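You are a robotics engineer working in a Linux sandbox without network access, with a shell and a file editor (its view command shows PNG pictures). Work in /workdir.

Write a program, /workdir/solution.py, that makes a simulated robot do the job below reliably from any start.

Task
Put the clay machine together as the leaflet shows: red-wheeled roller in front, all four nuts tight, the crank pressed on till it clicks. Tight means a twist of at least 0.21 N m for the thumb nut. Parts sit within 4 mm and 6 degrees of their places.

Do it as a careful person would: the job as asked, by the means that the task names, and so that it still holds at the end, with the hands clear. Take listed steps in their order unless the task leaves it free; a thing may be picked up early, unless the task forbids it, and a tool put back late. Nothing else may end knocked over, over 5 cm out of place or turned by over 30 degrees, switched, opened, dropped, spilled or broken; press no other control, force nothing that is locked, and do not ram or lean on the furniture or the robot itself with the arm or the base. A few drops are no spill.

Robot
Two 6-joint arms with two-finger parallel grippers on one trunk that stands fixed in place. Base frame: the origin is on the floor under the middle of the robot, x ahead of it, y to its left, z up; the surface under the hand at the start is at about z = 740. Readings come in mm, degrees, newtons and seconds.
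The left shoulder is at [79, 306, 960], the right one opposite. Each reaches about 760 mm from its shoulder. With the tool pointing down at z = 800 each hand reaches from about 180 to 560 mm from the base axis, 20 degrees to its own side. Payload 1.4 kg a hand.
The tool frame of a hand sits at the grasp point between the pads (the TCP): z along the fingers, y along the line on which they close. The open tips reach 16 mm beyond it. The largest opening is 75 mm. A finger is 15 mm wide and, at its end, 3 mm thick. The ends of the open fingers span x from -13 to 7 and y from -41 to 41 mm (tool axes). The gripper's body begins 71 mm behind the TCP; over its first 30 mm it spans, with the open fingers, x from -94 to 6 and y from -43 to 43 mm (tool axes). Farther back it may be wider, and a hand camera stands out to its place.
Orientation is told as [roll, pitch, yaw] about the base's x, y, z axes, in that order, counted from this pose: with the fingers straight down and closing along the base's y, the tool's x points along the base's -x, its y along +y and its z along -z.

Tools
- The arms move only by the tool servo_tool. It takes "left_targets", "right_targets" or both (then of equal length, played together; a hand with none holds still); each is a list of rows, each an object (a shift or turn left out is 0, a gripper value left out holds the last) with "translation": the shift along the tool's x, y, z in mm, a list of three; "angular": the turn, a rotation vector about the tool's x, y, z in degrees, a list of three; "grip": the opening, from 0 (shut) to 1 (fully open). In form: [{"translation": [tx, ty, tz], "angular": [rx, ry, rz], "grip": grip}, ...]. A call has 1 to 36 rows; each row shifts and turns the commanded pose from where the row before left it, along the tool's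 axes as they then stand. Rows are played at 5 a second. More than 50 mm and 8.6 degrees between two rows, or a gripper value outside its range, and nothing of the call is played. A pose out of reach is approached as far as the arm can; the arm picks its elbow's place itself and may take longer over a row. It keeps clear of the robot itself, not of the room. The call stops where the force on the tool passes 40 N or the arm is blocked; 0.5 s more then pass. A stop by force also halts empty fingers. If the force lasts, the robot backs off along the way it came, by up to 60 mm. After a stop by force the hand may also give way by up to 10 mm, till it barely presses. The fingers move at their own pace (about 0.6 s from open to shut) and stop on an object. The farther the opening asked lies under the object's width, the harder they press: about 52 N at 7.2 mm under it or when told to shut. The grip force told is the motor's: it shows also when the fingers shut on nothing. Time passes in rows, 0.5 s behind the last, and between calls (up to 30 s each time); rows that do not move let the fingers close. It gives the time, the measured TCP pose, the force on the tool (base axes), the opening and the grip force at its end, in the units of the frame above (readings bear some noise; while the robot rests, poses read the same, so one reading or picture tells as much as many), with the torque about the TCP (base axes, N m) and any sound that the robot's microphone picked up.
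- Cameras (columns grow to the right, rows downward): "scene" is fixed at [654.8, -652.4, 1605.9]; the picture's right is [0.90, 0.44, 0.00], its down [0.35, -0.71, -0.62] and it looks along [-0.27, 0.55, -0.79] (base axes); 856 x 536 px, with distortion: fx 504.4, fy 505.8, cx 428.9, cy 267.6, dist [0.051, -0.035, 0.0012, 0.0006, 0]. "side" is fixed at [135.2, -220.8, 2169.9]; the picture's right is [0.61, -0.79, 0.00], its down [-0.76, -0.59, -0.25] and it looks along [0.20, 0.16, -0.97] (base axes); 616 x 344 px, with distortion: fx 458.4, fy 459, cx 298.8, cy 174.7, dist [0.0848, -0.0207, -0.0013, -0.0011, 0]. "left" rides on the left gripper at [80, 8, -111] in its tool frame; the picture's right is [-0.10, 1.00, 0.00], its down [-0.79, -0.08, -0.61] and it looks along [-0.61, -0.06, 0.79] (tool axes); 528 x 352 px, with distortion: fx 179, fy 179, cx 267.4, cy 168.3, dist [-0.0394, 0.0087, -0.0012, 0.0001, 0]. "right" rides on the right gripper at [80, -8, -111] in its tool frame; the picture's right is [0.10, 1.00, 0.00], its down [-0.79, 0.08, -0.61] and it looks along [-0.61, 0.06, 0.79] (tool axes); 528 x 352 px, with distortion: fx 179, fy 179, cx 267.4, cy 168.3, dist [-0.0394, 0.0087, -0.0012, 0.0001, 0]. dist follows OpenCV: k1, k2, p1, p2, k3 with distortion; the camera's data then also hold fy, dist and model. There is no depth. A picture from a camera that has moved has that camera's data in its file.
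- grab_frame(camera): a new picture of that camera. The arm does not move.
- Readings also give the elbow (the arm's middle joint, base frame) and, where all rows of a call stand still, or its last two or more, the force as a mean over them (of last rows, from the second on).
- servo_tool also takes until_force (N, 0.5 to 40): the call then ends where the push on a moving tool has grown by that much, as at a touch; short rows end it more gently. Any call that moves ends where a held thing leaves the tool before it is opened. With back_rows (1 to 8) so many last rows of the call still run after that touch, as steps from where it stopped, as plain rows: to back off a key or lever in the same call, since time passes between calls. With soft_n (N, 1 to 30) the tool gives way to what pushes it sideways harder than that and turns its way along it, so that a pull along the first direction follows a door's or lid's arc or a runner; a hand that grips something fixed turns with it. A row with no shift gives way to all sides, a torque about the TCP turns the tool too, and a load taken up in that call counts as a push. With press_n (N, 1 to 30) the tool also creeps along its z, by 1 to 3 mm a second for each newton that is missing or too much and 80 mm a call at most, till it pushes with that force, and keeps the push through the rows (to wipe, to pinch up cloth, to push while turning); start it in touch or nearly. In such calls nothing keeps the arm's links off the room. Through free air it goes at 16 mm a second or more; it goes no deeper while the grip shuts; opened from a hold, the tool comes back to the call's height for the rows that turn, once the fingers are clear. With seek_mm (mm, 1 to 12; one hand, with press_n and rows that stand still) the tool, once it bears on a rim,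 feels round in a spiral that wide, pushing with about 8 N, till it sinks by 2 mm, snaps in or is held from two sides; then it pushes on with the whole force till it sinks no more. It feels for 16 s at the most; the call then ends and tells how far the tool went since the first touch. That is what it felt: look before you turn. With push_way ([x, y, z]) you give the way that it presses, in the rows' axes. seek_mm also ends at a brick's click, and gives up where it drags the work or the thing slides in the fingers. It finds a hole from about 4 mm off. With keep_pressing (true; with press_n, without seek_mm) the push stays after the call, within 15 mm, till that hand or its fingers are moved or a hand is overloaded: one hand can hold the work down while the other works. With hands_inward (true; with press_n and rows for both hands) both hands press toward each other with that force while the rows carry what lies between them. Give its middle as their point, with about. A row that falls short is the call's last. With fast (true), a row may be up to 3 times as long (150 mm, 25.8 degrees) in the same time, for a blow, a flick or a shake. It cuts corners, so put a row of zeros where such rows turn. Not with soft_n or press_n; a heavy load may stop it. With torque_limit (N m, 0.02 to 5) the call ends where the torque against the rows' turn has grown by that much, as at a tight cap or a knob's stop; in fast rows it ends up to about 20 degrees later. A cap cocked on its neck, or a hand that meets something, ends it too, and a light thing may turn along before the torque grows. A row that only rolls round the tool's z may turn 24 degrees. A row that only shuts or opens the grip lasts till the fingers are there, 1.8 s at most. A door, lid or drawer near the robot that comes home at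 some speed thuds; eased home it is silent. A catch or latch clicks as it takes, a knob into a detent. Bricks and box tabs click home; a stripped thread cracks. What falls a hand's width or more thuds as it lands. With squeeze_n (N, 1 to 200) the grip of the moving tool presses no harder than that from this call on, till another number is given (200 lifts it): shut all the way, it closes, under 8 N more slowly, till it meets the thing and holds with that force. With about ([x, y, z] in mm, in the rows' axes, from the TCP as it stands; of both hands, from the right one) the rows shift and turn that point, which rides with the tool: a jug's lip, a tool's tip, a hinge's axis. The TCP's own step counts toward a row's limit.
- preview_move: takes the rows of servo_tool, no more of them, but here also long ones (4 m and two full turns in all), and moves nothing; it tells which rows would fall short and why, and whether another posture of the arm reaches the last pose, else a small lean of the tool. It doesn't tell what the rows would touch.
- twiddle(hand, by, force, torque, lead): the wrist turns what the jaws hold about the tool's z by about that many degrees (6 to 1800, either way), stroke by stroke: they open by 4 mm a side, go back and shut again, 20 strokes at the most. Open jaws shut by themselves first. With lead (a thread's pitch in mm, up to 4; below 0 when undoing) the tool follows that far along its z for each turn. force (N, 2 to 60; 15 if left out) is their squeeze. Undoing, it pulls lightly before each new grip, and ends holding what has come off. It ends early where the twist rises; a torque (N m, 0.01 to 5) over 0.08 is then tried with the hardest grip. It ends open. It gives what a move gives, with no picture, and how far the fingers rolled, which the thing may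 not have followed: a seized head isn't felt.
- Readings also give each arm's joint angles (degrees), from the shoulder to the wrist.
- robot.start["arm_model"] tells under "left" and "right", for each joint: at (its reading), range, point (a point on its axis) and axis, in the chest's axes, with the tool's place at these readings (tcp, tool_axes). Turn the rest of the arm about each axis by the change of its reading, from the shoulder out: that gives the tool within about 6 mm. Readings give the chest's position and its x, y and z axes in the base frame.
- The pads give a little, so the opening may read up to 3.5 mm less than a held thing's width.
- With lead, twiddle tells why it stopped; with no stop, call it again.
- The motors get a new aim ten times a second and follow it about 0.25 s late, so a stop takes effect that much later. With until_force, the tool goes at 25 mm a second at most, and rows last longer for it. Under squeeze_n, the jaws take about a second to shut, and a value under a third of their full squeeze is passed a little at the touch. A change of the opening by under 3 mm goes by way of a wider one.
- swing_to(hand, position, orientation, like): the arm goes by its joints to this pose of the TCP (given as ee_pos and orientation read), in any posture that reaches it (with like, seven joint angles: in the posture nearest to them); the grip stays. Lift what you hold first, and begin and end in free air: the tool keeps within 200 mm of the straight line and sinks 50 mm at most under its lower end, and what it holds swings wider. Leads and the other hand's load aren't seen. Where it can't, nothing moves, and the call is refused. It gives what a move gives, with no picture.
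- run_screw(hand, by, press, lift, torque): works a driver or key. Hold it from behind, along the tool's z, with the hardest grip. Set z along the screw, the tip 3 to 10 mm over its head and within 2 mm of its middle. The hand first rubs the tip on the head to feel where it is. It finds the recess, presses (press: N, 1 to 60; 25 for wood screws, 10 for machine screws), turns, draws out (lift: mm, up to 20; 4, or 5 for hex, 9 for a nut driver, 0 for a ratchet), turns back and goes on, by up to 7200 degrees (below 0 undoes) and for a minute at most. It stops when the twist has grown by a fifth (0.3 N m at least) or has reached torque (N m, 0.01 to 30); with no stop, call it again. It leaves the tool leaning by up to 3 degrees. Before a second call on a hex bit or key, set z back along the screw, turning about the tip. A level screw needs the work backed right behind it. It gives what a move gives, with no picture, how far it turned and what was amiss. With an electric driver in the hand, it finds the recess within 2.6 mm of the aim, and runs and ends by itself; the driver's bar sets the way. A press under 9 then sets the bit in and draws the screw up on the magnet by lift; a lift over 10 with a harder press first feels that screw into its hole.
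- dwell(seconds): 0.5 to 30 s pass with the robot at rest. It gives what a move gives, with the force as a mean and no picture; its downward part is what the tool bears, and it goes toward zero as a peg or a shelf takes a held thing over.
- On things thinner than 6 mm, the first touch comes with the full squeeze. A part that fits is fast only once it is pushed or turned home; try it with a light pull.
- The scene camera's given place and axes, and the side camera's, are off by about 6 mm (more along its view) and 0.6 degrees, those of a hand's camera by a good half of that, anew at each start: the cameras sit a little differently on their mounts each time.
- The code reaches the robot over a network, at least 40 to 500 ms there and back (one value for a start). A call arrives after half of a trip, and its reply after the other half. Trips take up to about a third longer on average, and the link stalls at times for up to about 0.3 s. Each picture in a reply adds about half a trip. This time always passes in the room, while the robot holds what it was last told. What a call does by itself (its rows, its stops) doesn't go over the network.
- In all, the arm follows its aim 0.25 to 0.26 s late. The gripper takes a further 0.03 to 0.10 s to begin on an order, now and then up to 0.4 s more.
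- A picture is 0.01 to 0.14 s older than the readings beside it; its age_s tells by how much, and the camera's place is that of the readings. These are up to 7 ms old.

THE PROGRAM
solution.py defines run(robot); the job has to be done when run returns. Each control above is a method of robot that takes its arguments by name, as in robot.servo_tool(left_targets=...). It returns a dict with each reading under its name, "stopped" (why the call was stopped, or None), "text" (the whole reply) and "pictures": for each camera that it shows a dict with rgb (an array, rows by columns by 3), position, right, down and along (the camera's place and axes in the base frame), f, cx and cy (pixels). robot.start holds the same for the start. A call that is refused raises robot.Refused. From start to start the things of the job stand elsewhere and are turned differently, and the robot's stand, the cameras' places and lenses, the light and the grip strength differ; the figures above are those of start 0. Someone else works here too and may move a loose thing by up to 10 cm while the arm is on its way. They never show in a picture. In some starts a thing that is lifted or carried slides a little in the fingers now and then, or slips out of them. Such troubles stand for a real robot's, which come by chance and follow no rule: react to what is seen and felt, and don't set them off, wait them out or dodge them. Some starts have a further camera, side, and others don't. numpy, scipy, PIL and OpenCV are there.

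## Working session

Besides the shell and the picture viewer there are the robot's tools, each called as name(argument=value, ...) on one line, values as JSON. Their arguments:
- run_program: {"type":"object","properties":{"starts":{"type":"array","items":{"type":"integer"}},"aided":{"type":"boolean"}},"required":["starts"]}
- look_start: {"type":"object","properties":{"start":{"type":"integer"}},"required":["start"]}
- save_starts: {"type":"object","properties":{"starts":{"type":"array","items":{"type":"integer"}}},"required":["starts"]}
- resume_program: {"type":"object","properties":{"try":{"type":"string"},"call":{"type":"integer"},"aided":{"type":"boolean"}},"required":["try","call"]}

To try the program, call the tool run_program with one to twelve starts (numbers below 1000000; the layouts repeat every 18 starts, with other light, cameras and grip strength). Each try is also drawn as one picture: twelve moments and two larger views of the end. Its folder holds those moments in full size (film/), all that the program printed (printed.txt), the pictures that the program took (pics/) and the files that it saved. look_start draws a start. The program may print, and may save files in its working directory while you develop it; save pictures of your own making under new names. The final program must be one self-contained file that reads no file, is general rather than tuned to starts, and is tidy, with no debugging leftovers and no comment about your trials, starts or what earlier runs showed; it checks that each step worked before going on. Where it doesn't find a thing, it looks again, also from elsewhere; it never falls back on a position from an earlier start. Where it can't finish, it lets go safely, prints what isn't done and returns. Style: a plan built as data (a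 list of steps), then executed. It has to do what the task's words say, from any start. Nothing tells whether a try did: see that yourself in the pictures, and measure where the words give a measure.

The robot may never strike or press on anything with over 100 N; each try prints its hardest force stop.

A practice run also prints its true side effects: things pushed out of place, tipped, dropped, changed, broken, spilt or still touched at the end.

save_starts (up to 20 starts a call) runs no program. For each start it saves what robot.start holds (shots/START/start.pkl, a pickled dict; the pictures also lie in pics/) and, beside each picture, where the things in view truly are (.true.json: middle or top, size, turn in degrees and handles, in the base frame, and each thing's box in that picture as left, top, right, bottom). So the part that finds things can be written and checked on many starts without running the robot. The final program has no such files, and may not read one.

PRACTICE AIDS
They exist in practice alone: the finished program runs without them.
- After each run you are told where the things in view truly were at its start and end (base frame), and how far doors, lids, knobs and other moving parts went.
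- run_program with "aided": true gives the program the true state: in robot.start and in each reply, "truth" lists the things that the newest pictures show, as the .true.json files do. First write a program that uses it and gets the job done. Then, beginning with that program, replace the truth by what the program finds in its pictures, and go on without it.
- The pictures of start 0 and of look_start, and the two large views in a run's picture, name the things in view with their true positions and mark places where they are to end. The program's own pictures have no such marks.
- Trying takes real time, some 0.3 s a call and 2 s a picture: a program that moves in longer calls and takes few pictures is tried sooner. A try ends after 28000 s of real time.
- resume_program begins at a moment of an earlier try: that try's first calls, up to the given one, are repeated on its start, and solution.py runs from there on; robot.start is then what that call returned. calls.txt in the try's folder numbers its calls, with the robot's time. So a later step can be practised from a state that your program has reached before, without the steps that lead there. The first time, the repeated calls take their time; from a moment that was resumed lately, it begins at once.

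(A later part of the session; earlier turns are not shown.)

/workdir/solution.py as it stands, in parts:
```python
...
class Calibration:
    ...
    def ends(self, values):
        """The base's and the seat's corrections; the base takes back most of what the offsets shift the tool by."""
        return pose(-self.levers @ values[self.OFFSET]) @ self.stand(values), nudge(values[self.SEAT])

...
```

run_program(starts=[829,830,831,836,837,839,840,842,843,844], aided=false)

```text
start 829: the program ran to its end; ended at 2641 s after 888 calls; force stops 0; side effects: none; picture: runs/041_start829/film.png
truly, at the start (base frame, mm): crumb pan middle [364.0, -328.0, 750.0], turned 112.0 degrees; bearing block middle [689.0, 193.0, 754.0], turned -169.0 degrees; roller keeper middle [490.0, 79.0, 752.0], turned 174.0 degrees; tie bar middle [496.0, -351.0, 746.0], turned 66.0 degrees; bearing block middle [534.0, 264.0, 754.0], turned 111.0 degrees; roller keeper middle [655.0, 60.0, 752.0], turned -89.0 degrees; tie bar middle [641.0, -265.0, 746.0], turned 24.0 degrees; drive roller middle [368.0, -111.0, 760.0], turned -14.0 degrees; idle roller middle [429.0, -115.0, 760.0], turned -14.0 degrees; drive cover middle [429.0, 224.0, 791.0], turned -138.0 degrees; crank middle [664.0, -400.0, 750.0], turned 12.0 degrees; thumb nut middle [345.0, 132.0, 748.0], turned -99.0 degrees; thumb nut middle [442.0, 61.0, 748.0], turned -84.0 degrees; thumb nut middle [566.0, 190.0, 748.0], turned -116.0 degrees; thumb nut middle [555.0, 107.0, 748.0], turned -100.0 degrees; roller rest middle [399.0, -115.0, 747.0], turned -104.0 degrees
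truly, at the end (base frame, mm): crumb pan middle [560.0, -111.0, 758.0], turned -90.0 degrees; bearing block middle [560.0, -186.0, 814.0], turned -90.0 degrees; roller keeper middle [560.0, -35.0, 828.0], turned 89.0 degrees; tie bar middle [524.0, -111.0, 846.0], turned 90.0 degrees; bearing block middle [559.0, -36.0, 814.0], turned 90.0 degrees; roller keeper middle [560.0, -186.0, 828.0], turned -90.0 degrees; tie bar middle [597.0, -110.0, 846.0], turned 90.0 degrees; drive roller middle [546.0, -114.0, 812.0], turned -180.0 degrees; idle roller middle [573.0, -105.0, 812.0], turned -180.0 degrees; drive cover middle [559.0, -9.0, 799.0], turned -91.0 degrees; crank middle [548.0, -232.0, 787.0], turned 0.0 degrees; thumb nut middle [597.0, -185.0, 860.0], turned 121.0 degrees; thumb nut middle [597.0, -35.0, 860.0], turned -132.0 degrees; thumb nut middle [523.0, -185.0, 860.0], turned -169.0 degrees; thumb nut middle [523.0, -35.0, 860.0], turned -166.0 degrees
The clay machine is put together.

start 830: the program ran to its end; ended at 2078 s after 770 calls; force stops 0; side effects: none; picture: runs/041_start830/film.png
truly, at the start (base frame, mm): crumb pan middle [314.0, -283.0, 750.0], turned -91.0 degrees; bearing block middle [420.0, -80.0, 754.0], turned 170.0 degrees; roller keeper middle [591.0, -89.0, 752.0], turned -13.0 degrees; tie bar middle [394.0, -287.0, 746.0], turned -96.0 degrees; bearing block middle [544.0, 344.0, 754.0], turned -76.0 degrees; roller keeper middle [421.0, 280.0, 752.0], turned -4.0 degrees; tie bar middle [499.0, -405.0, 746.0], turned -4.0 degrees; drive roller middle [300.0, 1.0, 760.0], turned -2.0 degrees; idle roller middle [360.0, 9.0, 760.0], turned -2.0 degrees; drive cover middle [495.0,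 167.0, 791.0], turned -91.0 degrees; crank middle [522.0, -209.0, 750.0], turned -35.0 degrees; thumb nut middle [314.0, 260.0, 748.0], turned -58.0 degrees; thumb nut middle [304.0, 154.0, 748.0], turned 15.0 degrees; thumb nut middle [516.0, 289.0, 748.0], turned -3.0 degrees; thumb nut middle [555.0, 240.0, 748.0], turned -117.0 degrees; roller rest middle [331.0, 4.0, 747.0], turned -92.0 degrees
truly, at the end (base frame, mm): crumb pan middle [509.0, -9.0, 758.0], turned 90.0 degrees; bearing block middle [509.0, -86.0, 814.0], turned 90.0 degrees; roller keeper middle [510.0, -85.0, 828.0], turned -90.0 degrees; tie bar middle [547.0, -11.0, 846.0], turned -89.0 degrees; bearing block middle [510.0, 65.0, 814.0], turned -90.0 degrees; roller keeper middle [510.0, 65.0, 828.0], turned -90.0 degrees; tie bar middle [474.0, -10.0, 846.0], turned 90.0 degrees; drive roller middle [496.0, -14.0, 812.0], turned 180.0 degrees; idle roller middle [523.0, -4.0, 812.0], turned 0.0 degrees; drive cover middle [510.0, 92.0, 799.0], turned -90.0 degrees; crank middle [496.0, -132.0, 787.0], turned 174.0 degrees; thumb nut middle [473.0, -85.0, 860.0], turned 131.0 degrees; thumb nut middle [547.0, -85.0, 860.0], turned -118.0 degrees; thumb nut middle [473.0, 65.0, 860.0], turned -28.0 degrees; thumb nut middle [547.0, 65.0, 860.0], turned -172.0 degrees; stepping stone middle [550.0, -585.0, 747.0], turned -90.0 degrees
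The clay machine is put together.

start 831: the program ran to its end; ended at 2115 s after 799 calls; force stops 0; side effects: none; picture: runs/041_start831/film.png
truly, at the start (base frame, mm): crumb pan middle [441.0, 188.0, 750.0], turned 147.0 degrees; bearing block middle [32.0, 551.0, 754.0], turned 68.0 degrees; roller keeper middle [239.0, 696.0, 752.0], turned -180.0 degrees; tie bar middle [553.0, 406.0, 746.0], turned 94.0 degrees; bearing block middle [378.0, 633.0, 754.0], turned -160.0 degrees; roller keeper middle [169.0, 644.0, 752.0], turned -151.0 degrees; tie bar middle [586.0, 206.0, 746.0], turned 140.0 degrees; drive roller middle [259.0, 313.0, 760.0], turned 47.0 degrees; idle roller middle [293.0, 363.0, 760.0], turned 47.0 degrees; drive cover middle [132.0, 475.0, 791.0], turned -28.0 degrees; crank middle [648.0, 288.0, 750.0], turned 30.0 degrees; thumb nut middle [120.0, 562.0, 748.0], turned -6.0 degrees; thumb nut middle [182.0, 436.0, 748.0], turned -48.0 degrees; thumb nut middle [120.0, 734.0, 748.0], turned 99.0 degrees; thumb nut middle [282.0, 592.0, 748.0], turned -17.0 degrees; roller rest middle [277.0, 338.0, 747.0], turned -43.0 degrees
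truly, at the end (base frame, mm): crumb pan middle [404.0, 460.0, 758.0], turned 135.0 degrees; bearing block middle [455.0, 406.0, 814.0], turned -45.0 degrees; roller keeper middle [350.0, 513.0, 828.0], turned 135.0 degrees; tie bar middle [429.0, 486.0, 846.0], turned 135.0 degrees; bearing block middle [349.0, 513.0, 814.0], turned 135.0 degrees; roller keeper middle [456.0, 406.0, 828.0], turned 135.0 degrees; tie bar middle [376.0, 434.0, 846.0], turned 135.0 degrees; drive roller middle [395.0, 448.0, 812.0], turned -135.0 degrees; idle roller middle [407.0, 473.0, 812.0], turned 45.0 degrees; drive cover middle [329.0, 533.0, 799.0], turned -45.0 degrees; crank middle [479.0, 364.0, 787.0], turned -140.0 degrees; thumb nut middle [430.0, 380.0, 860.0], turned 156.0 degrees; thumb nut middle [482.0, 433.0, 860.0], turned 25.0 degrees; thumb nut middle [324.0, 486.0, 860.0], turned 73.0 degrees; thumb nut middle [376.0, 539.0, 860.0], turned 37.0 degrees; roller rest middle [276.0, 337.0, 747.0], turned -43.0 degrees
start the front left nut: the thumb nut is not where it was
start the front left nut: the left arm was stopped (stopped in row 9 (left hand): the held thing left the tool; the commanded 
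start the front right nut: no hand can bring the thumb nut to its place
start the front right nut: the thumb nut has slipped out of the fingers
The clay machine is put together.

start 836: the program ran to its end; ended at 2889 s after 1060 calls; force stops 0; side effects: none; picture: runs/041_start836/film.png
truly, at the start (base frame, mm): crumb pan middle [342.0, -382.0, 750.0], turned -85.0 degrees; bearing block middle [385.0, 182.0, 754.0], turned 76.0 degrees; roller keeper middle [480.0, -83.0, 754.0], turned -156.0 degrees; tie bar middle [443.0, -447.0, 746.0], turned 59.0 degrees; bearing block middle [433.0, 30.0, 754.0], turned -39.0 degrees; roller keeper middle [618.0, 201.0, 752.0], turned -1.0 degrees; tie bar middle [527.0, -415.0, 746.0], turned -94.0 degrees; drive roller middle [326.0, -152.0, 760.0], turned 1.0 degrees; idle roller middle [386.0, -141.0, 760.0], turned 1.0 degrees; drive cover middle [416.0, 117.0, 791.0], turned 78.0 degrees; crank middle [615.0, -282.0, 750.0], turned 32.0 degrees; thumb nut middle [448.0, 235.0, 748.0], turned -66.0 degrees; thumb nut middle [345.0, 8.0, 748.0], turned -63.0 degrees; thumb nut middle [543.0, 129.0, 748.0], turned -95.0 degrees; thumb nut middle [608.0, 96.0, 748.0], turned -73.0 degrees; roller rest middle [357.0, -148.0, 747.0], turned -89.0 degrees
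truly, at the end (base frame, mm): crumb pan middle [561.0, -112.0, 758.0], turned 90.0 degrees; bearing block middle [560.0, -186.0, 814.0], turned 90.0 degrees; roller keeper middle [559.0, -35.0, 828.0], turned -90.0 degrees; tie bar middle [522.0, -111.0, 846.0], turned 90.0 degrees; bearing block middle [559.0, -36.0, 814.0], turned -90.0 degrees; roller keeper middle [560.0, -186.0, 828.0], turned 90.0 degrees; tie bar middle [596.0, -110.0, 846.0], turned 90.0 degrees; drive roller middle [546.0, -114.0, 812.0], turned -180.0 degrees; idle roller middle [573.0, -104.0, 812.0], turned -180.0 degrees; drive cover middle [561.0, -9.0, 799.0], turned -90.0 degrees; crank middle [546.0, -232.0, 787.0], turned 167.0 degrees; thumb nut middle [523.0, -185.0, 860.0], turned -152.0 degrees; thumb nut middle [597.0, -35.0, 860.0], turned -154.0 degrees; thumb nut middle [597.0, -185.0, 860.0], turned -155.0 degrees; thumb nut middle [523.0, -35.0, 860.0], turned -148.0 degrees; roller rest middle [356.0, -148.0, 747.0], turned -89.0 degrees
set the drive cover on: the drive cover does not go in
set the left roller keeper on: the right arm cannot reach there
start the rear right nut: the thumb nut does not go in
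The clay machine is put together.

start 837: the program ran to its end; ended at 2505 s after 1004 calls; force stops 0; side effects: none; picture: runs/041_start837/film.png
truly, at the start (base frame, mm): crumb pan middle [364.0, -396.0, 750.0], turned 93.0 degrees; bearing block middle [445.0, 43.0, 754.0], turned -96.0 degrees; roller keeper middle [675.0, -115.0, 752.0], turned 140.0 degrees; tie bar middle [560.0, -300.0, 746.0], turned 176.0 degrees; bearing block middle [539.0, 269.0, 754.0], turned 99.0 degrees; roller keeper middle [610.0, -2.0, 752.0], turned -97.0 degrees; tie bar middle [495.0, -474.0, 746.0], turned 98.0 degrees; drive roller middle [349.0, -175.0, 760.0], turned -10.0 degrees; idle roller middle [410.0, -175.0, 760.0], turned -10.0 degrees; drive cover middle [652.0, 137.0, 791.0], turned 12.0 degrees; crank middle [634.0, -466.0, 750.0], turned 26.0 degrees; thumb nut middle [402.0, 169.0, 748.0], turned -62.0 degrees; thumb nut middle [476.0, -64.0, 748.0], turned -100.0 degrees; thumb nut middle [474.0, 204.0, 748.0], turned -55.0 degrees; thumb nut middle [590.0, 68.0, 748.0], turned -116.0 degrees; roller rest middle [380.0, -176.0, 747.0], turned -100.0 degrees
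truly, at the end (base frame, mm): crumb pan middle [560.0, -161.0, 758.0], turned -90.0 degrees; bearing block middle [559.0, -85.0, 814.0], turned -90.0 degrees; roller keeper middle [560.0, -236.0, 828.0], turned 90.0 degrees; tie bar middle [523.0, -161.0, 846.0], turned -90.0 degrees; bearing block middle [560.0, -236.0, 814.0], turned 90.0 degrees; roller keeper middle [559.0, -85.0, 828.0], turned -90.0 degrees; tie bar middle [597.0, -160.0, 846.0], turned -91.0 degrees; drive roller middle [547.0, -165.0, 812.0], turned 0.0 degrees; idle roller middle [573.0, -155.0, 812.0], turned 0.0 degrees; drive cover middle [560.0, -59.0, 799.0], turned -90.0 degrees; crank middle [634.0, -466.0, 750.0], turned 26.0 degrees; thumb nut middle [523.0, -85.0, 860.0], turned 171.0 degrees; thumb nut middle [597.0, -85.0, 860.0], turned -124.0 degrees; thumb nut middle [756.0, 167.0, 753.0], turned -33.0 degrees; thumb nut middle [597.0, -235.0, 860.0], turned -154.0 degrees; roller rest middle [380.0, -176.0, 747.0], turned -100.0 degrees
start the front right nut: the right arm was stopped (stopped in row 10 (right hand): the held thing left the tool; the command
start the front right nut: no hand can bring the thumb nut to its place
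start the front right nut: no hand can bring the thumb nut to its place
start the front right nut: no hand can bring the thumb nut to its place
start the front right nut: no hand can bring the thumb nut to its place
start the front right nut: no hand can bring the thumb nut to its place
start the front right nut: no hand can bring the thumb nut to its place
start the front right nut: no hand can bring the thumb nut to its place
start the front right nut: no hand can bring the thumb nut to its place
start the front right nut: no hand can bring the thumb nut to its place
Stopped: too many setbacks. Not done: start the front right nut; tighten the front right nut; press the crank on; let the crank hang straight down; look the machine over

start 839: the program ran to its end; ended at 1972 s after 716 calls; force stops 0; side effects: none; picture: runs/041_start839/film.png
truly, at the start (base frame, mm): crumb pan middle [315.0, -83.0, 750.0], turned -116.0 degrees; bearing block middle [433.0, 353.0, 754.0], turned -95.0 degrees; roller keeper middle [623.0, 226.0, 752.0], turned -20.0 degrees; tie bar middle [483.0, -285.0, 746.0], turned -61.0 degrees; bearing block middle [550.0, 437.0, 754.0], turned 73.0 degrees; roller keeper middle [312.0, 495.0, 752.0], turned 168.0 degrees; tie bar middle [585.0, 8.0, 746.0], turned 84.0 degrees; drive roller middle [306.0, 117.0, 760.0], turned 9.0 degrees; idle roller middle [363.0, 137.0, 760.0], turned 9.0 degrees; drive cover middle [417.0, 492.0, 791.0], turned 13.0 degrees; crank middle [464.0, -20.0, 750.0], turned -6.0 degrees; thumb nut middle [318.0, 391.0, 748.0], turned 38.0 degrees; thumb nut middle [322.0, 307.0, 748.0], turned -77.0 degrees; thumb nut middle [638.0, 414.0, 748.0], turned -110.0 degrees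; thumb nut middle [526.0, 373.0, 748.0], turned -76.0 degrees; roller rest middle [335.0, 126.0, 747.0], turned -81.0 degrees
truly, at the end (base frame, mm): crumb pan middle [509.0, 141.0, 758.0], turned -90.0 degrees; bearing block middle [509.0, 215.0, 814.0], turned -90.0 degrees; roller keeper middle [510.0, 65.0, 828.0], turned -90.0 degrees; tie bar middle [547.0, 139.0, 846.0], turned -90.0 degrees; bearing block middle [509.0, 64.0, 814.0], turned 90.0 degrees; roller keeper middle [509.0, 216.0, 828.0], turned 90.0 degrees; tie bar middle [474.0, 140.0, 846.0], turned 90.0 degrees; drive roller middle [496.0, 137.0, 812.0], turned 180.0 degrees; idle roller middle [523.0, 146.0, 812.0], turned 0.0 degrees; drive cover middle [509.0, 244.0, 799.0], turned -90.0 degrees; crank middle [496.0, 19.0, 787.0], turned 178.0 degrees; thumb nut middle [473.0, 215.0, 860.0], turned -117.0 degrees; thumb nut middle [473.0, 65.0, 860.0], turned 142.0 degrees; thumb nut middle [547.0, 65.0, 860.0], turned -130.0 degrees; thumb nut middle [547.0, 215.0, 860.0], turned -94.0 degrees; stepping stone middle [550.0, -435.0, 747.0], turned -90.0 degrees
The clay machine is put together.

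start 840: the program ran to its end; ended at 2366 s after 871 calls; force stops 0; side effects: none; picture: runs/041_start840/film.png
truly, at the start (base frame, mm): crumb pan middle [365.0, -237.0, 750.0], turned -76.0 degrees; bearing block middle [433.0, 203.0, 754.0], turned 98.0 degrees; roller keeper middle [454.0, 393.0, 752.0], turned 105.0 degrees; tie bar middle [472.0, -243.0, 746.0], turned -86.0 degrees; bearing block middle [614.0, 270.0, 754.0], turned 33.0 degrees; roller keeper middle [590.0, 392.0, 752.0], turned -80.0 degrees; tie bar middle [527.0, -315.0, 746.0], turned -78.0 degrees; drive roller middle [376.0, -13.0, 760.0], turned 3.0 degrees; idle roller middle [435.0, 1.0, 760.0], turned 3.0 degrees; drive cover middle [451.0, 286.0, 791.0], turned 98.0 degrees; crank middle [628.0, -208.0, 750.0], turned 20.0 degrees; thumb nut middle [325.0, 323.0, 748.0], turned -95.0 degrees; thumb nut middle [462.0, 136.0, 748.0], turned -71.0 degrees; thumb nut middle [708.0, 198.0, 748.0], turned -34.0 degrees; thumb nut middle [556.0, 157.0, 748.0], turned -65.0 degrees; roller rest middle [406.0, -7.0, 747.0], turned -87.0 degrees
truly, at the end (base frame, mm): crumb pan middle [561.0, -11.0, 758.0], turned -90.0 degrees; bearing block middle [560.0, 65.0, 814.0], turned 90.0 degrees; roller keeper middle [560.0, -85.0, 828.0], turned -90.0 degrees; tie bar middle [522.0, -11.0, 846.0], turned -90.0 degrees; bearing block middle [560.0, -86.0, 814.0], turned 90.0 degrees; roller keeper middle [559.0, 65.0, 828.0], turned -90.0 degrees; tie bar middle [596.0, -11.0, 846.0], turned 90.0 degrees; drive roller middle [547.0, -14.0, 812.0], turned -180.0 degrees; idle roller middle [573.0, -4.0, 812.0], turned 0.0 degrees; drive cover middle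 [561.0, 93.0, 799.0], turned -91.0 degrees; crank middle [546.0, -132.0, 787.0], turned -180.0 degrees; thumb nut middle [597.0, -85.0, 860.0], turned 119.0 degrees; thumb nut middle [523.0, 65.0, 860.0], turned -94.0 degrees; thumb nut middle [523.0, -85.0, 860.0], turned -109.0 degrees; thumb nut middle [597.0, 65.0, 860.0], turned -3.0 degrees
The clay machine is put together.

start 842: the program ran to its end; ended at 2214 s after 795 calls; force stops 0; side effects: none; picture: runs/041_start842/film.png
truly, at the start (base frame, mm): crumb pan middle [325.0, -433.0, 750.0], turned -129.0 degrees; bearing block middle [382.0, 133.0, 754.0], turned -141.0 degrees; roller keeper middle [599.0, -67.0, 752.0], turned -174.0 degrees; tie bar middle [373.0, -259.0, 746.0], turned -17.0 degrees; bearing block middle [700.0, 224.0, 754.0], turned 154.0 degrees; roller keeper middle [557.0, 298.0, 752.0], turned -52.0 degrees; tie bar middle [505.0, -435.0, 746.0], turned -21.0 degrees; drive roller middle [304.0, -47.0, 760.0], turned -6.0 degrees; idle roller middle [364.0, -43.0, 760.0], turned -6.0 degrees; drive cover middle [397.0, 267.0, 791.0], turned 146.0 degrees; crank middle [541.0, -326.0, 750.0], turned 19.0 degrees; thumb nut middle [411.0, 365.0, 748.0], turned -89.0 degrees; thumb nut middle [286.0, 168.0, 748.0], turned 164.0 degrees; thumb nut middle [543.0, 197.0, 748.0], turned -97.0 degrees; thumb nut middle [598.0, 44.0, 748.0], turned -68.0 degrees; roller rest middle [335.0, -46.0, 747.0], turned -96.0 degrees
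truly, at the end (base frame, mm): crumb pan middle [511.0, -60.0, 758.0], turned -90.0 degrees; bearing block middle [509.0, 16.0, 814.0], turned -90.0 degrees; roller keeper middle [510.0, -135.0, 828.0], turned 90.0 degrees; tie bar middle [474.0, -59.0, 846.0], turned 90.0 degrees; bearing block middle [510.0, -136.0, 814.0], turned 90.0 degrees; roller keeper middle [509.0, 15.0, 828.0], turned -90.0 degrees; tie bar middle [548.0, -60.0, 846.0], turned 90.0 degrees; drive roller middle [496.0, -63.0, 812.0], turned -180.0 degrees; idle roller middle [523.0, -53.0, 812.0], turned 0.0 degrees; drive cover middle [510.0, 41.0, 799.0], turned -90.0 degrees; crank middle [497.0, -181.0, 787.0], turned 110.0 degrees; thumb nut middle [473.0, 15.0, 860.0], turned -121.0 degrees; thumb nut middle [547.0, -135.0, 860.0], turned -15.0 degrees; thumb nut middle [547.0, 15.0, 860.0], turned -157.0 degrees; thumb nut middle [473.0, -135.0, 860.0], turned -98.0 degrees
The clay machine is put together.

start 843: the program ran to its end; ended at 2116 s after 794 calls; force stops 0; side effects: none; picture: runs/041_start843/film.png
truly, at the start (base frame, mm): crumb pan middle [328.0, -198.0, 750.0], turned -40.0 degrees; bearing block middle [280.0, 446.0, 754.0], turned 13.0 degrees; roller keeper middle [608.0, -46.0, 752.0], turned -166.0 degrees; tie bar middle [436.0, -267.0, 746.0], turned -94.0 degrees; bearing block middle [520.0, 338.0, 754.0], turned -140.0 degrees; roller keeper middle [648.0, 336.0, 752.0], turned 62.0 degrees; tie bar middle [489.0, -279.0, 746.0], turned -83.0 degrees; drive roller middle [295.0, 20.0, 760.0], turned -12.0 degrees; idle roller middle [356.0, 18.0, 760.0], turned -12.0 degrees; drive cover middle [398.0, 299.0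, 791.0], turned 62.0 degrees; crank middle [633.0, -166.0, 750.0], turned -32.0 degrees; thumb nut middle [301.0, 328.0, 748.0], turned -90.0 degrees; thumb nut middle [298.0, 248.0, 748.0], turned 128.0 degrees; thumb nut middle [665.0, 255.0, 748.0], turned -84.0 degrees; thumb nut middle [624.0, 148.0, 748.0], turned -59.0 degrees; roller rest middle [326.0, 18.0, 747.0], turned -102.0 degrees
truly, at the end (base frame, mm): crumb pan middle [511.0, 39.0, 758.0], turned -90.0 degrees; bearing block middle [510.0, -36.0, 814.0], turned -90.0 degrees; roller keeper middle [510.0, -35.0, 828.0], turned 90.0 degrees; tie bar middle [472.0, 39.0, 846.0], turned -90.0 degrees; bearing block middle [509.0, 115.0, 814.0], turned -90.0 degrees; roller keeper middle [509.0, 115.0, 828.0], turned 90.0 degrees; tie bar middle [547.0, 39.0, 846.0], turned 89.0 degrees; drive roller middle [496.0, 37.0, 812.0], turned -180.0 degrees; idle roller middle [523.0, 48.0, 812.0], turned 0.0 degrees; drive cover middle [511.0, 142.0, 799.0], turned -90.0 degrees; crank middle [496.0, -81.0, 787.0], turned 179.0 degrees; thumb nut middle [473.0, 115.0, 860.0], turned 121.0 degrees; thumb nut middle [547.0, 115.0, 860.0], turned -168.0 degrees; thumb nut middle [547.0, -35.0, 860.0], turned -138.0 degrees; thumb nut middle [473.0, -35.0, 860.0], turned -101.0 degrees; stepping stone middle [550.0, -535.0, 747.0], turned -90.0 degrees
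set the right roller keeper on: the fingers closed to 0 mm on the roller keeper
The clay machine is put together.

start 844: the program ran to its end; ended at 2065 s after 745 calls; force stops 0; side effects: none; picture: runs/041_start844/film.png
truly, at the start (base frame, mm): crumb pan middle [295.0, -232.0, 750.0], turned -85.0 degrees; bearing block middle [508.0, 368.0, 754.0], turned 144.0 degrees; roller keeper middle [622.0, 191.0, 752.0], turned -20.0 degrees; tie bar middle [412.0, -242.0, 746.0], turned 106.0 degrees; bearing block middle [421.0, 257.0, 754.0], turned -111.0 degrees; roller keeper middle [688.0, 333.0, 752.0], turned -1.0 degrees; tie bar middle [500.0, -272.0, 746.0], turned 81.0 degrees; drive roller middle [296.0, -41.0, 760.0], turned -13.0 degrees; idle roller middle [357.0, -44.0, 760.0], turned -13.0 degrees; drive cover middle [393.0, 382.0, 791.0], turned 53.0 degrees; crank middle [578.0, -194.0, 750.0], turned -8.0 degrees; thumb nut middle [387.0, 187.0, 748.0], turned -62.0 degrees; thumb nut middle [357.0, 115.0, 748.0], turned 4.0 degrees; thumb nut middle [504.0, 228.0, 748.0], turned 23.0 degrees; thumb nut middle [559.0, 152.0, 748.0], turned -59.0 degrees; roller rest middle [327.0, -44.0, 747.0], turned -103.0 degrees
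truly, at the end (base frame, mm): crumb pan middle [511.0, -10.0, 758.0], turned -90.0 degrees; bearing block middle [510.0, -86.0, 814.0], turned 90.0 degrees; roller keeper middle [510.0, 65.0, 828.0], turned 90.0 degrees; tie bar middle [474.0, -10.0, 846.0], turned -90.0 degrees; bearing block middle [509.0, 65.0, 814.0], turned -90.0 degrees; roller keeper middle [510.0, -85.0, 828.0], turned -90.0 degrees; tie bar middle [548.0, -10.0, 846.0], turned 90.0 degrees; drive roller middle [496.0, -13.0, 812.0], turned -180.0 degrees; idle roller middle [524.0, -4.0, 812.0], turned -180.0 degrees; drive cover middle [511.0, 93.0, 799.0], turned -90.0 degrees; crank middle [497.0, -131.0, 787.0], turned 100.0 degrees; thumb nut middle [547.0, -85.0, 860.0], turned -138.0 degrees; thumb nut middle [473.0, 65.0, 860.0], turned -27.0 degrees; thumb nut middle [473.0, -85.0, 860.0], turned -54.0 degrees; thumb nut middle [547.0, 65.0, 860.0], turned 3.0 degrees; stepping stone middle [550.0, -585.0, 747.0], turned -90.0 degrees
The clay machine is put together.
```

```bash
cd /workdir && cmp solution.py runs/041_start844/solution.py && echo same && grep -c "open(" solution.py; python - <<'E'
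import cv2,glob,numpy as np
ims=[]
for s in (829,830,831,836,837,839,840,842,843,844):
    d=f'runs/041_start{s}'
    f=sorted(glob.glob(d+'/pics/*.png'),key=lambda p:int(p.split('/')[-1].split('_')[0]))
    f=[p for p in f if ('scene' in p)==(s==837) and 'side' not in p][-1]
    im=cv2.resize(cv2.imread(f),(528,352)); cv2.putText(im,f'{s} '+f.split('/')[-1],(5,340),0,0.6,(0,255,255),2); ims.append(im)
for s in (842,844):
    f=sorted(glob.glob(f'runs/041_start{s}/film/*.png')); print(f[-4:])
    f=[p for p in f if cv2.imread(p).shape[1]>800][-1]; im=cv2.resize(cv2.imread(f)[170:370,330:630],(528,352),interpolation=cv2.INTER_CUBIC); cv2.putText(im,f'{s} end',(5,340),0,0.6,(0,255,255),2); ims.append(im)
cv2.imwrite('/tmp/ends.png',np.vstack([np.hstack(ims[i:i+3]) for i in range(0,12,3)]))
E
```

```text
same
0
['runs/041_start842/film/08_1201s.png', 'runs/041_start842/film/09_1489s.png', 'runs/041_start842/film/10_1832s.png', 'runs/041_start842/film/11_2214s.png']
Traceback (most recent call last):
  File "<stdin>", line 10, in <module>
IndexError: list index out of range
```

View /tmp/ends.png

```text
The path /tmp/ends.png does not exist. Please provide a valid path.
```

```bash
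cd /workdir && python - <<'E'
import cv2,glob,numpy as np
ims=[]
for s in (829,830,831,836,837,839,840,842,843,844):
    im=cv2.imread(sorted(glob.glob(f'runs/041_start{s}/film/*.png'))[-1]); h,w=im.shape[:2]
    im=cv2.resize(im[int(.26*h):int(.80*h),int(.38*w):int(.84*w)],(440,322),interpolation=cv2.INTER_CUBIC); cv2.putText(im,f'{s} end',(5,20),0,0.6,(0,255,255),2); ims.append(im)
for s in (842,844):
    f=sorted(glob.glob(f'runs/041_start{s}/pics/*right.png'),key=lambda p:int(p.split('/')[-1].split('_')[0]))[-1]
    im=cv2.resize(cv2.imread(f),(440,322)); cv2.putText(im,f'{s} hand',(5,20),0,0.6,(0,255,255),2); ims.append(im)
cv2.imwrite('/tmp/ends.png',np.vstack([np.hstack(ims[i:i+4]) for i in range(0,12,4)]))
E
```

```text
(no output)
```

View /tmp/ends.png

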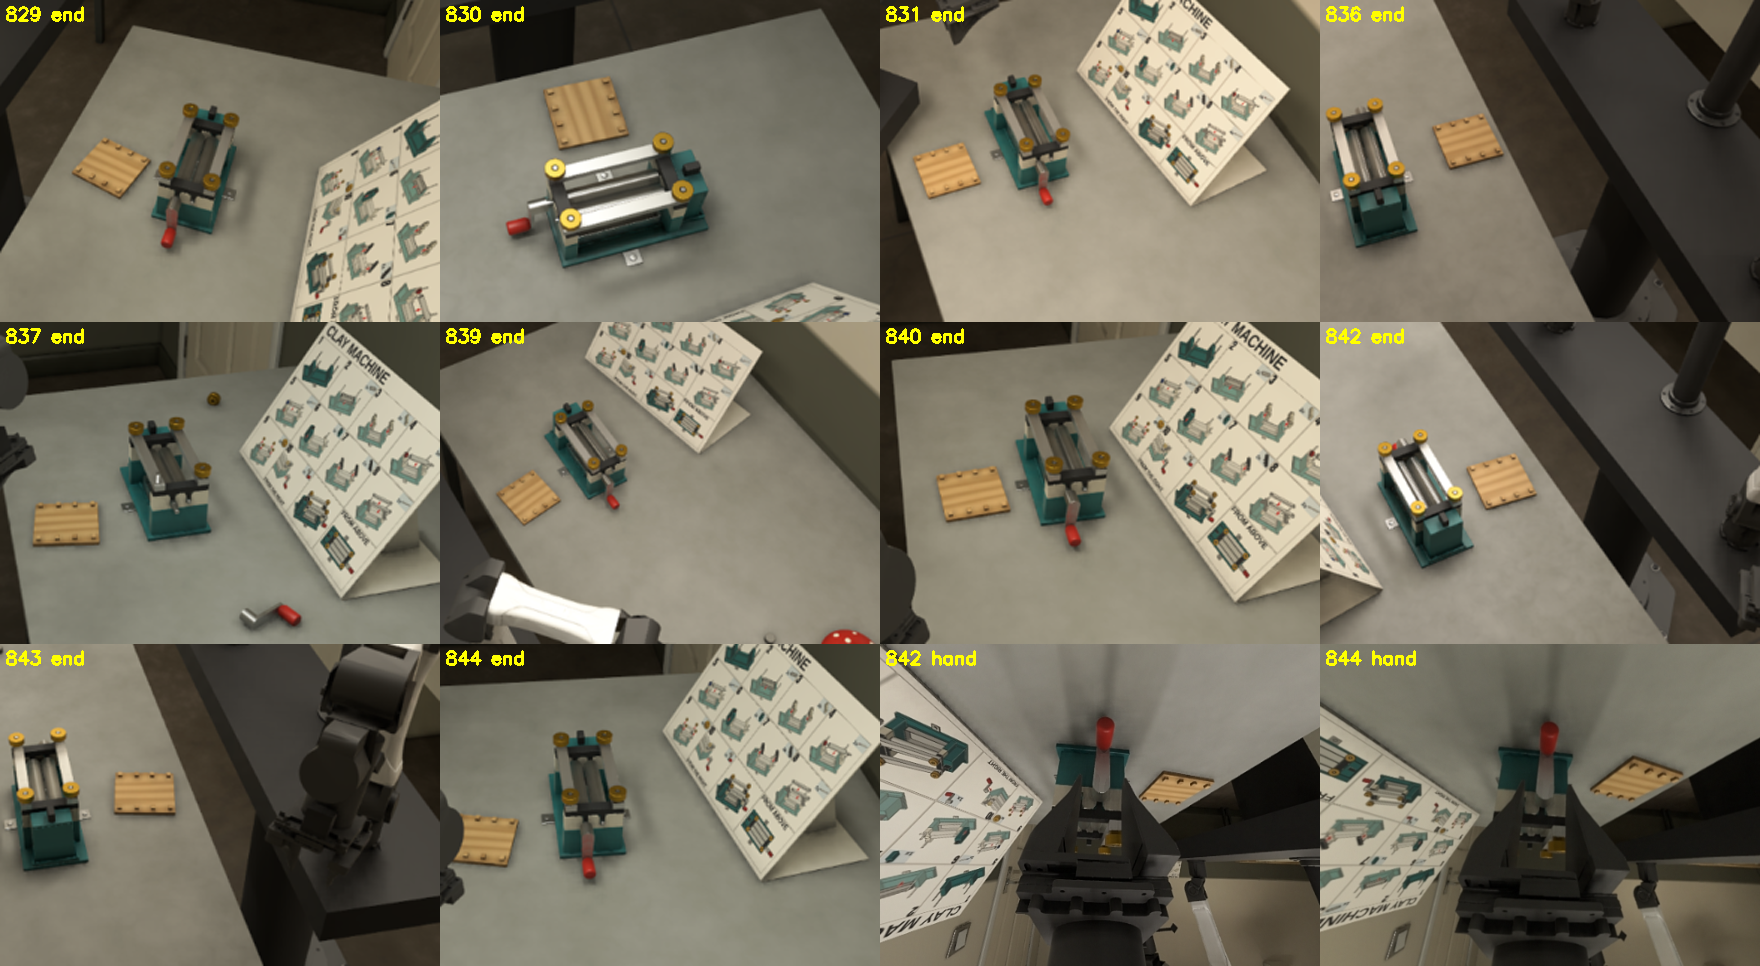

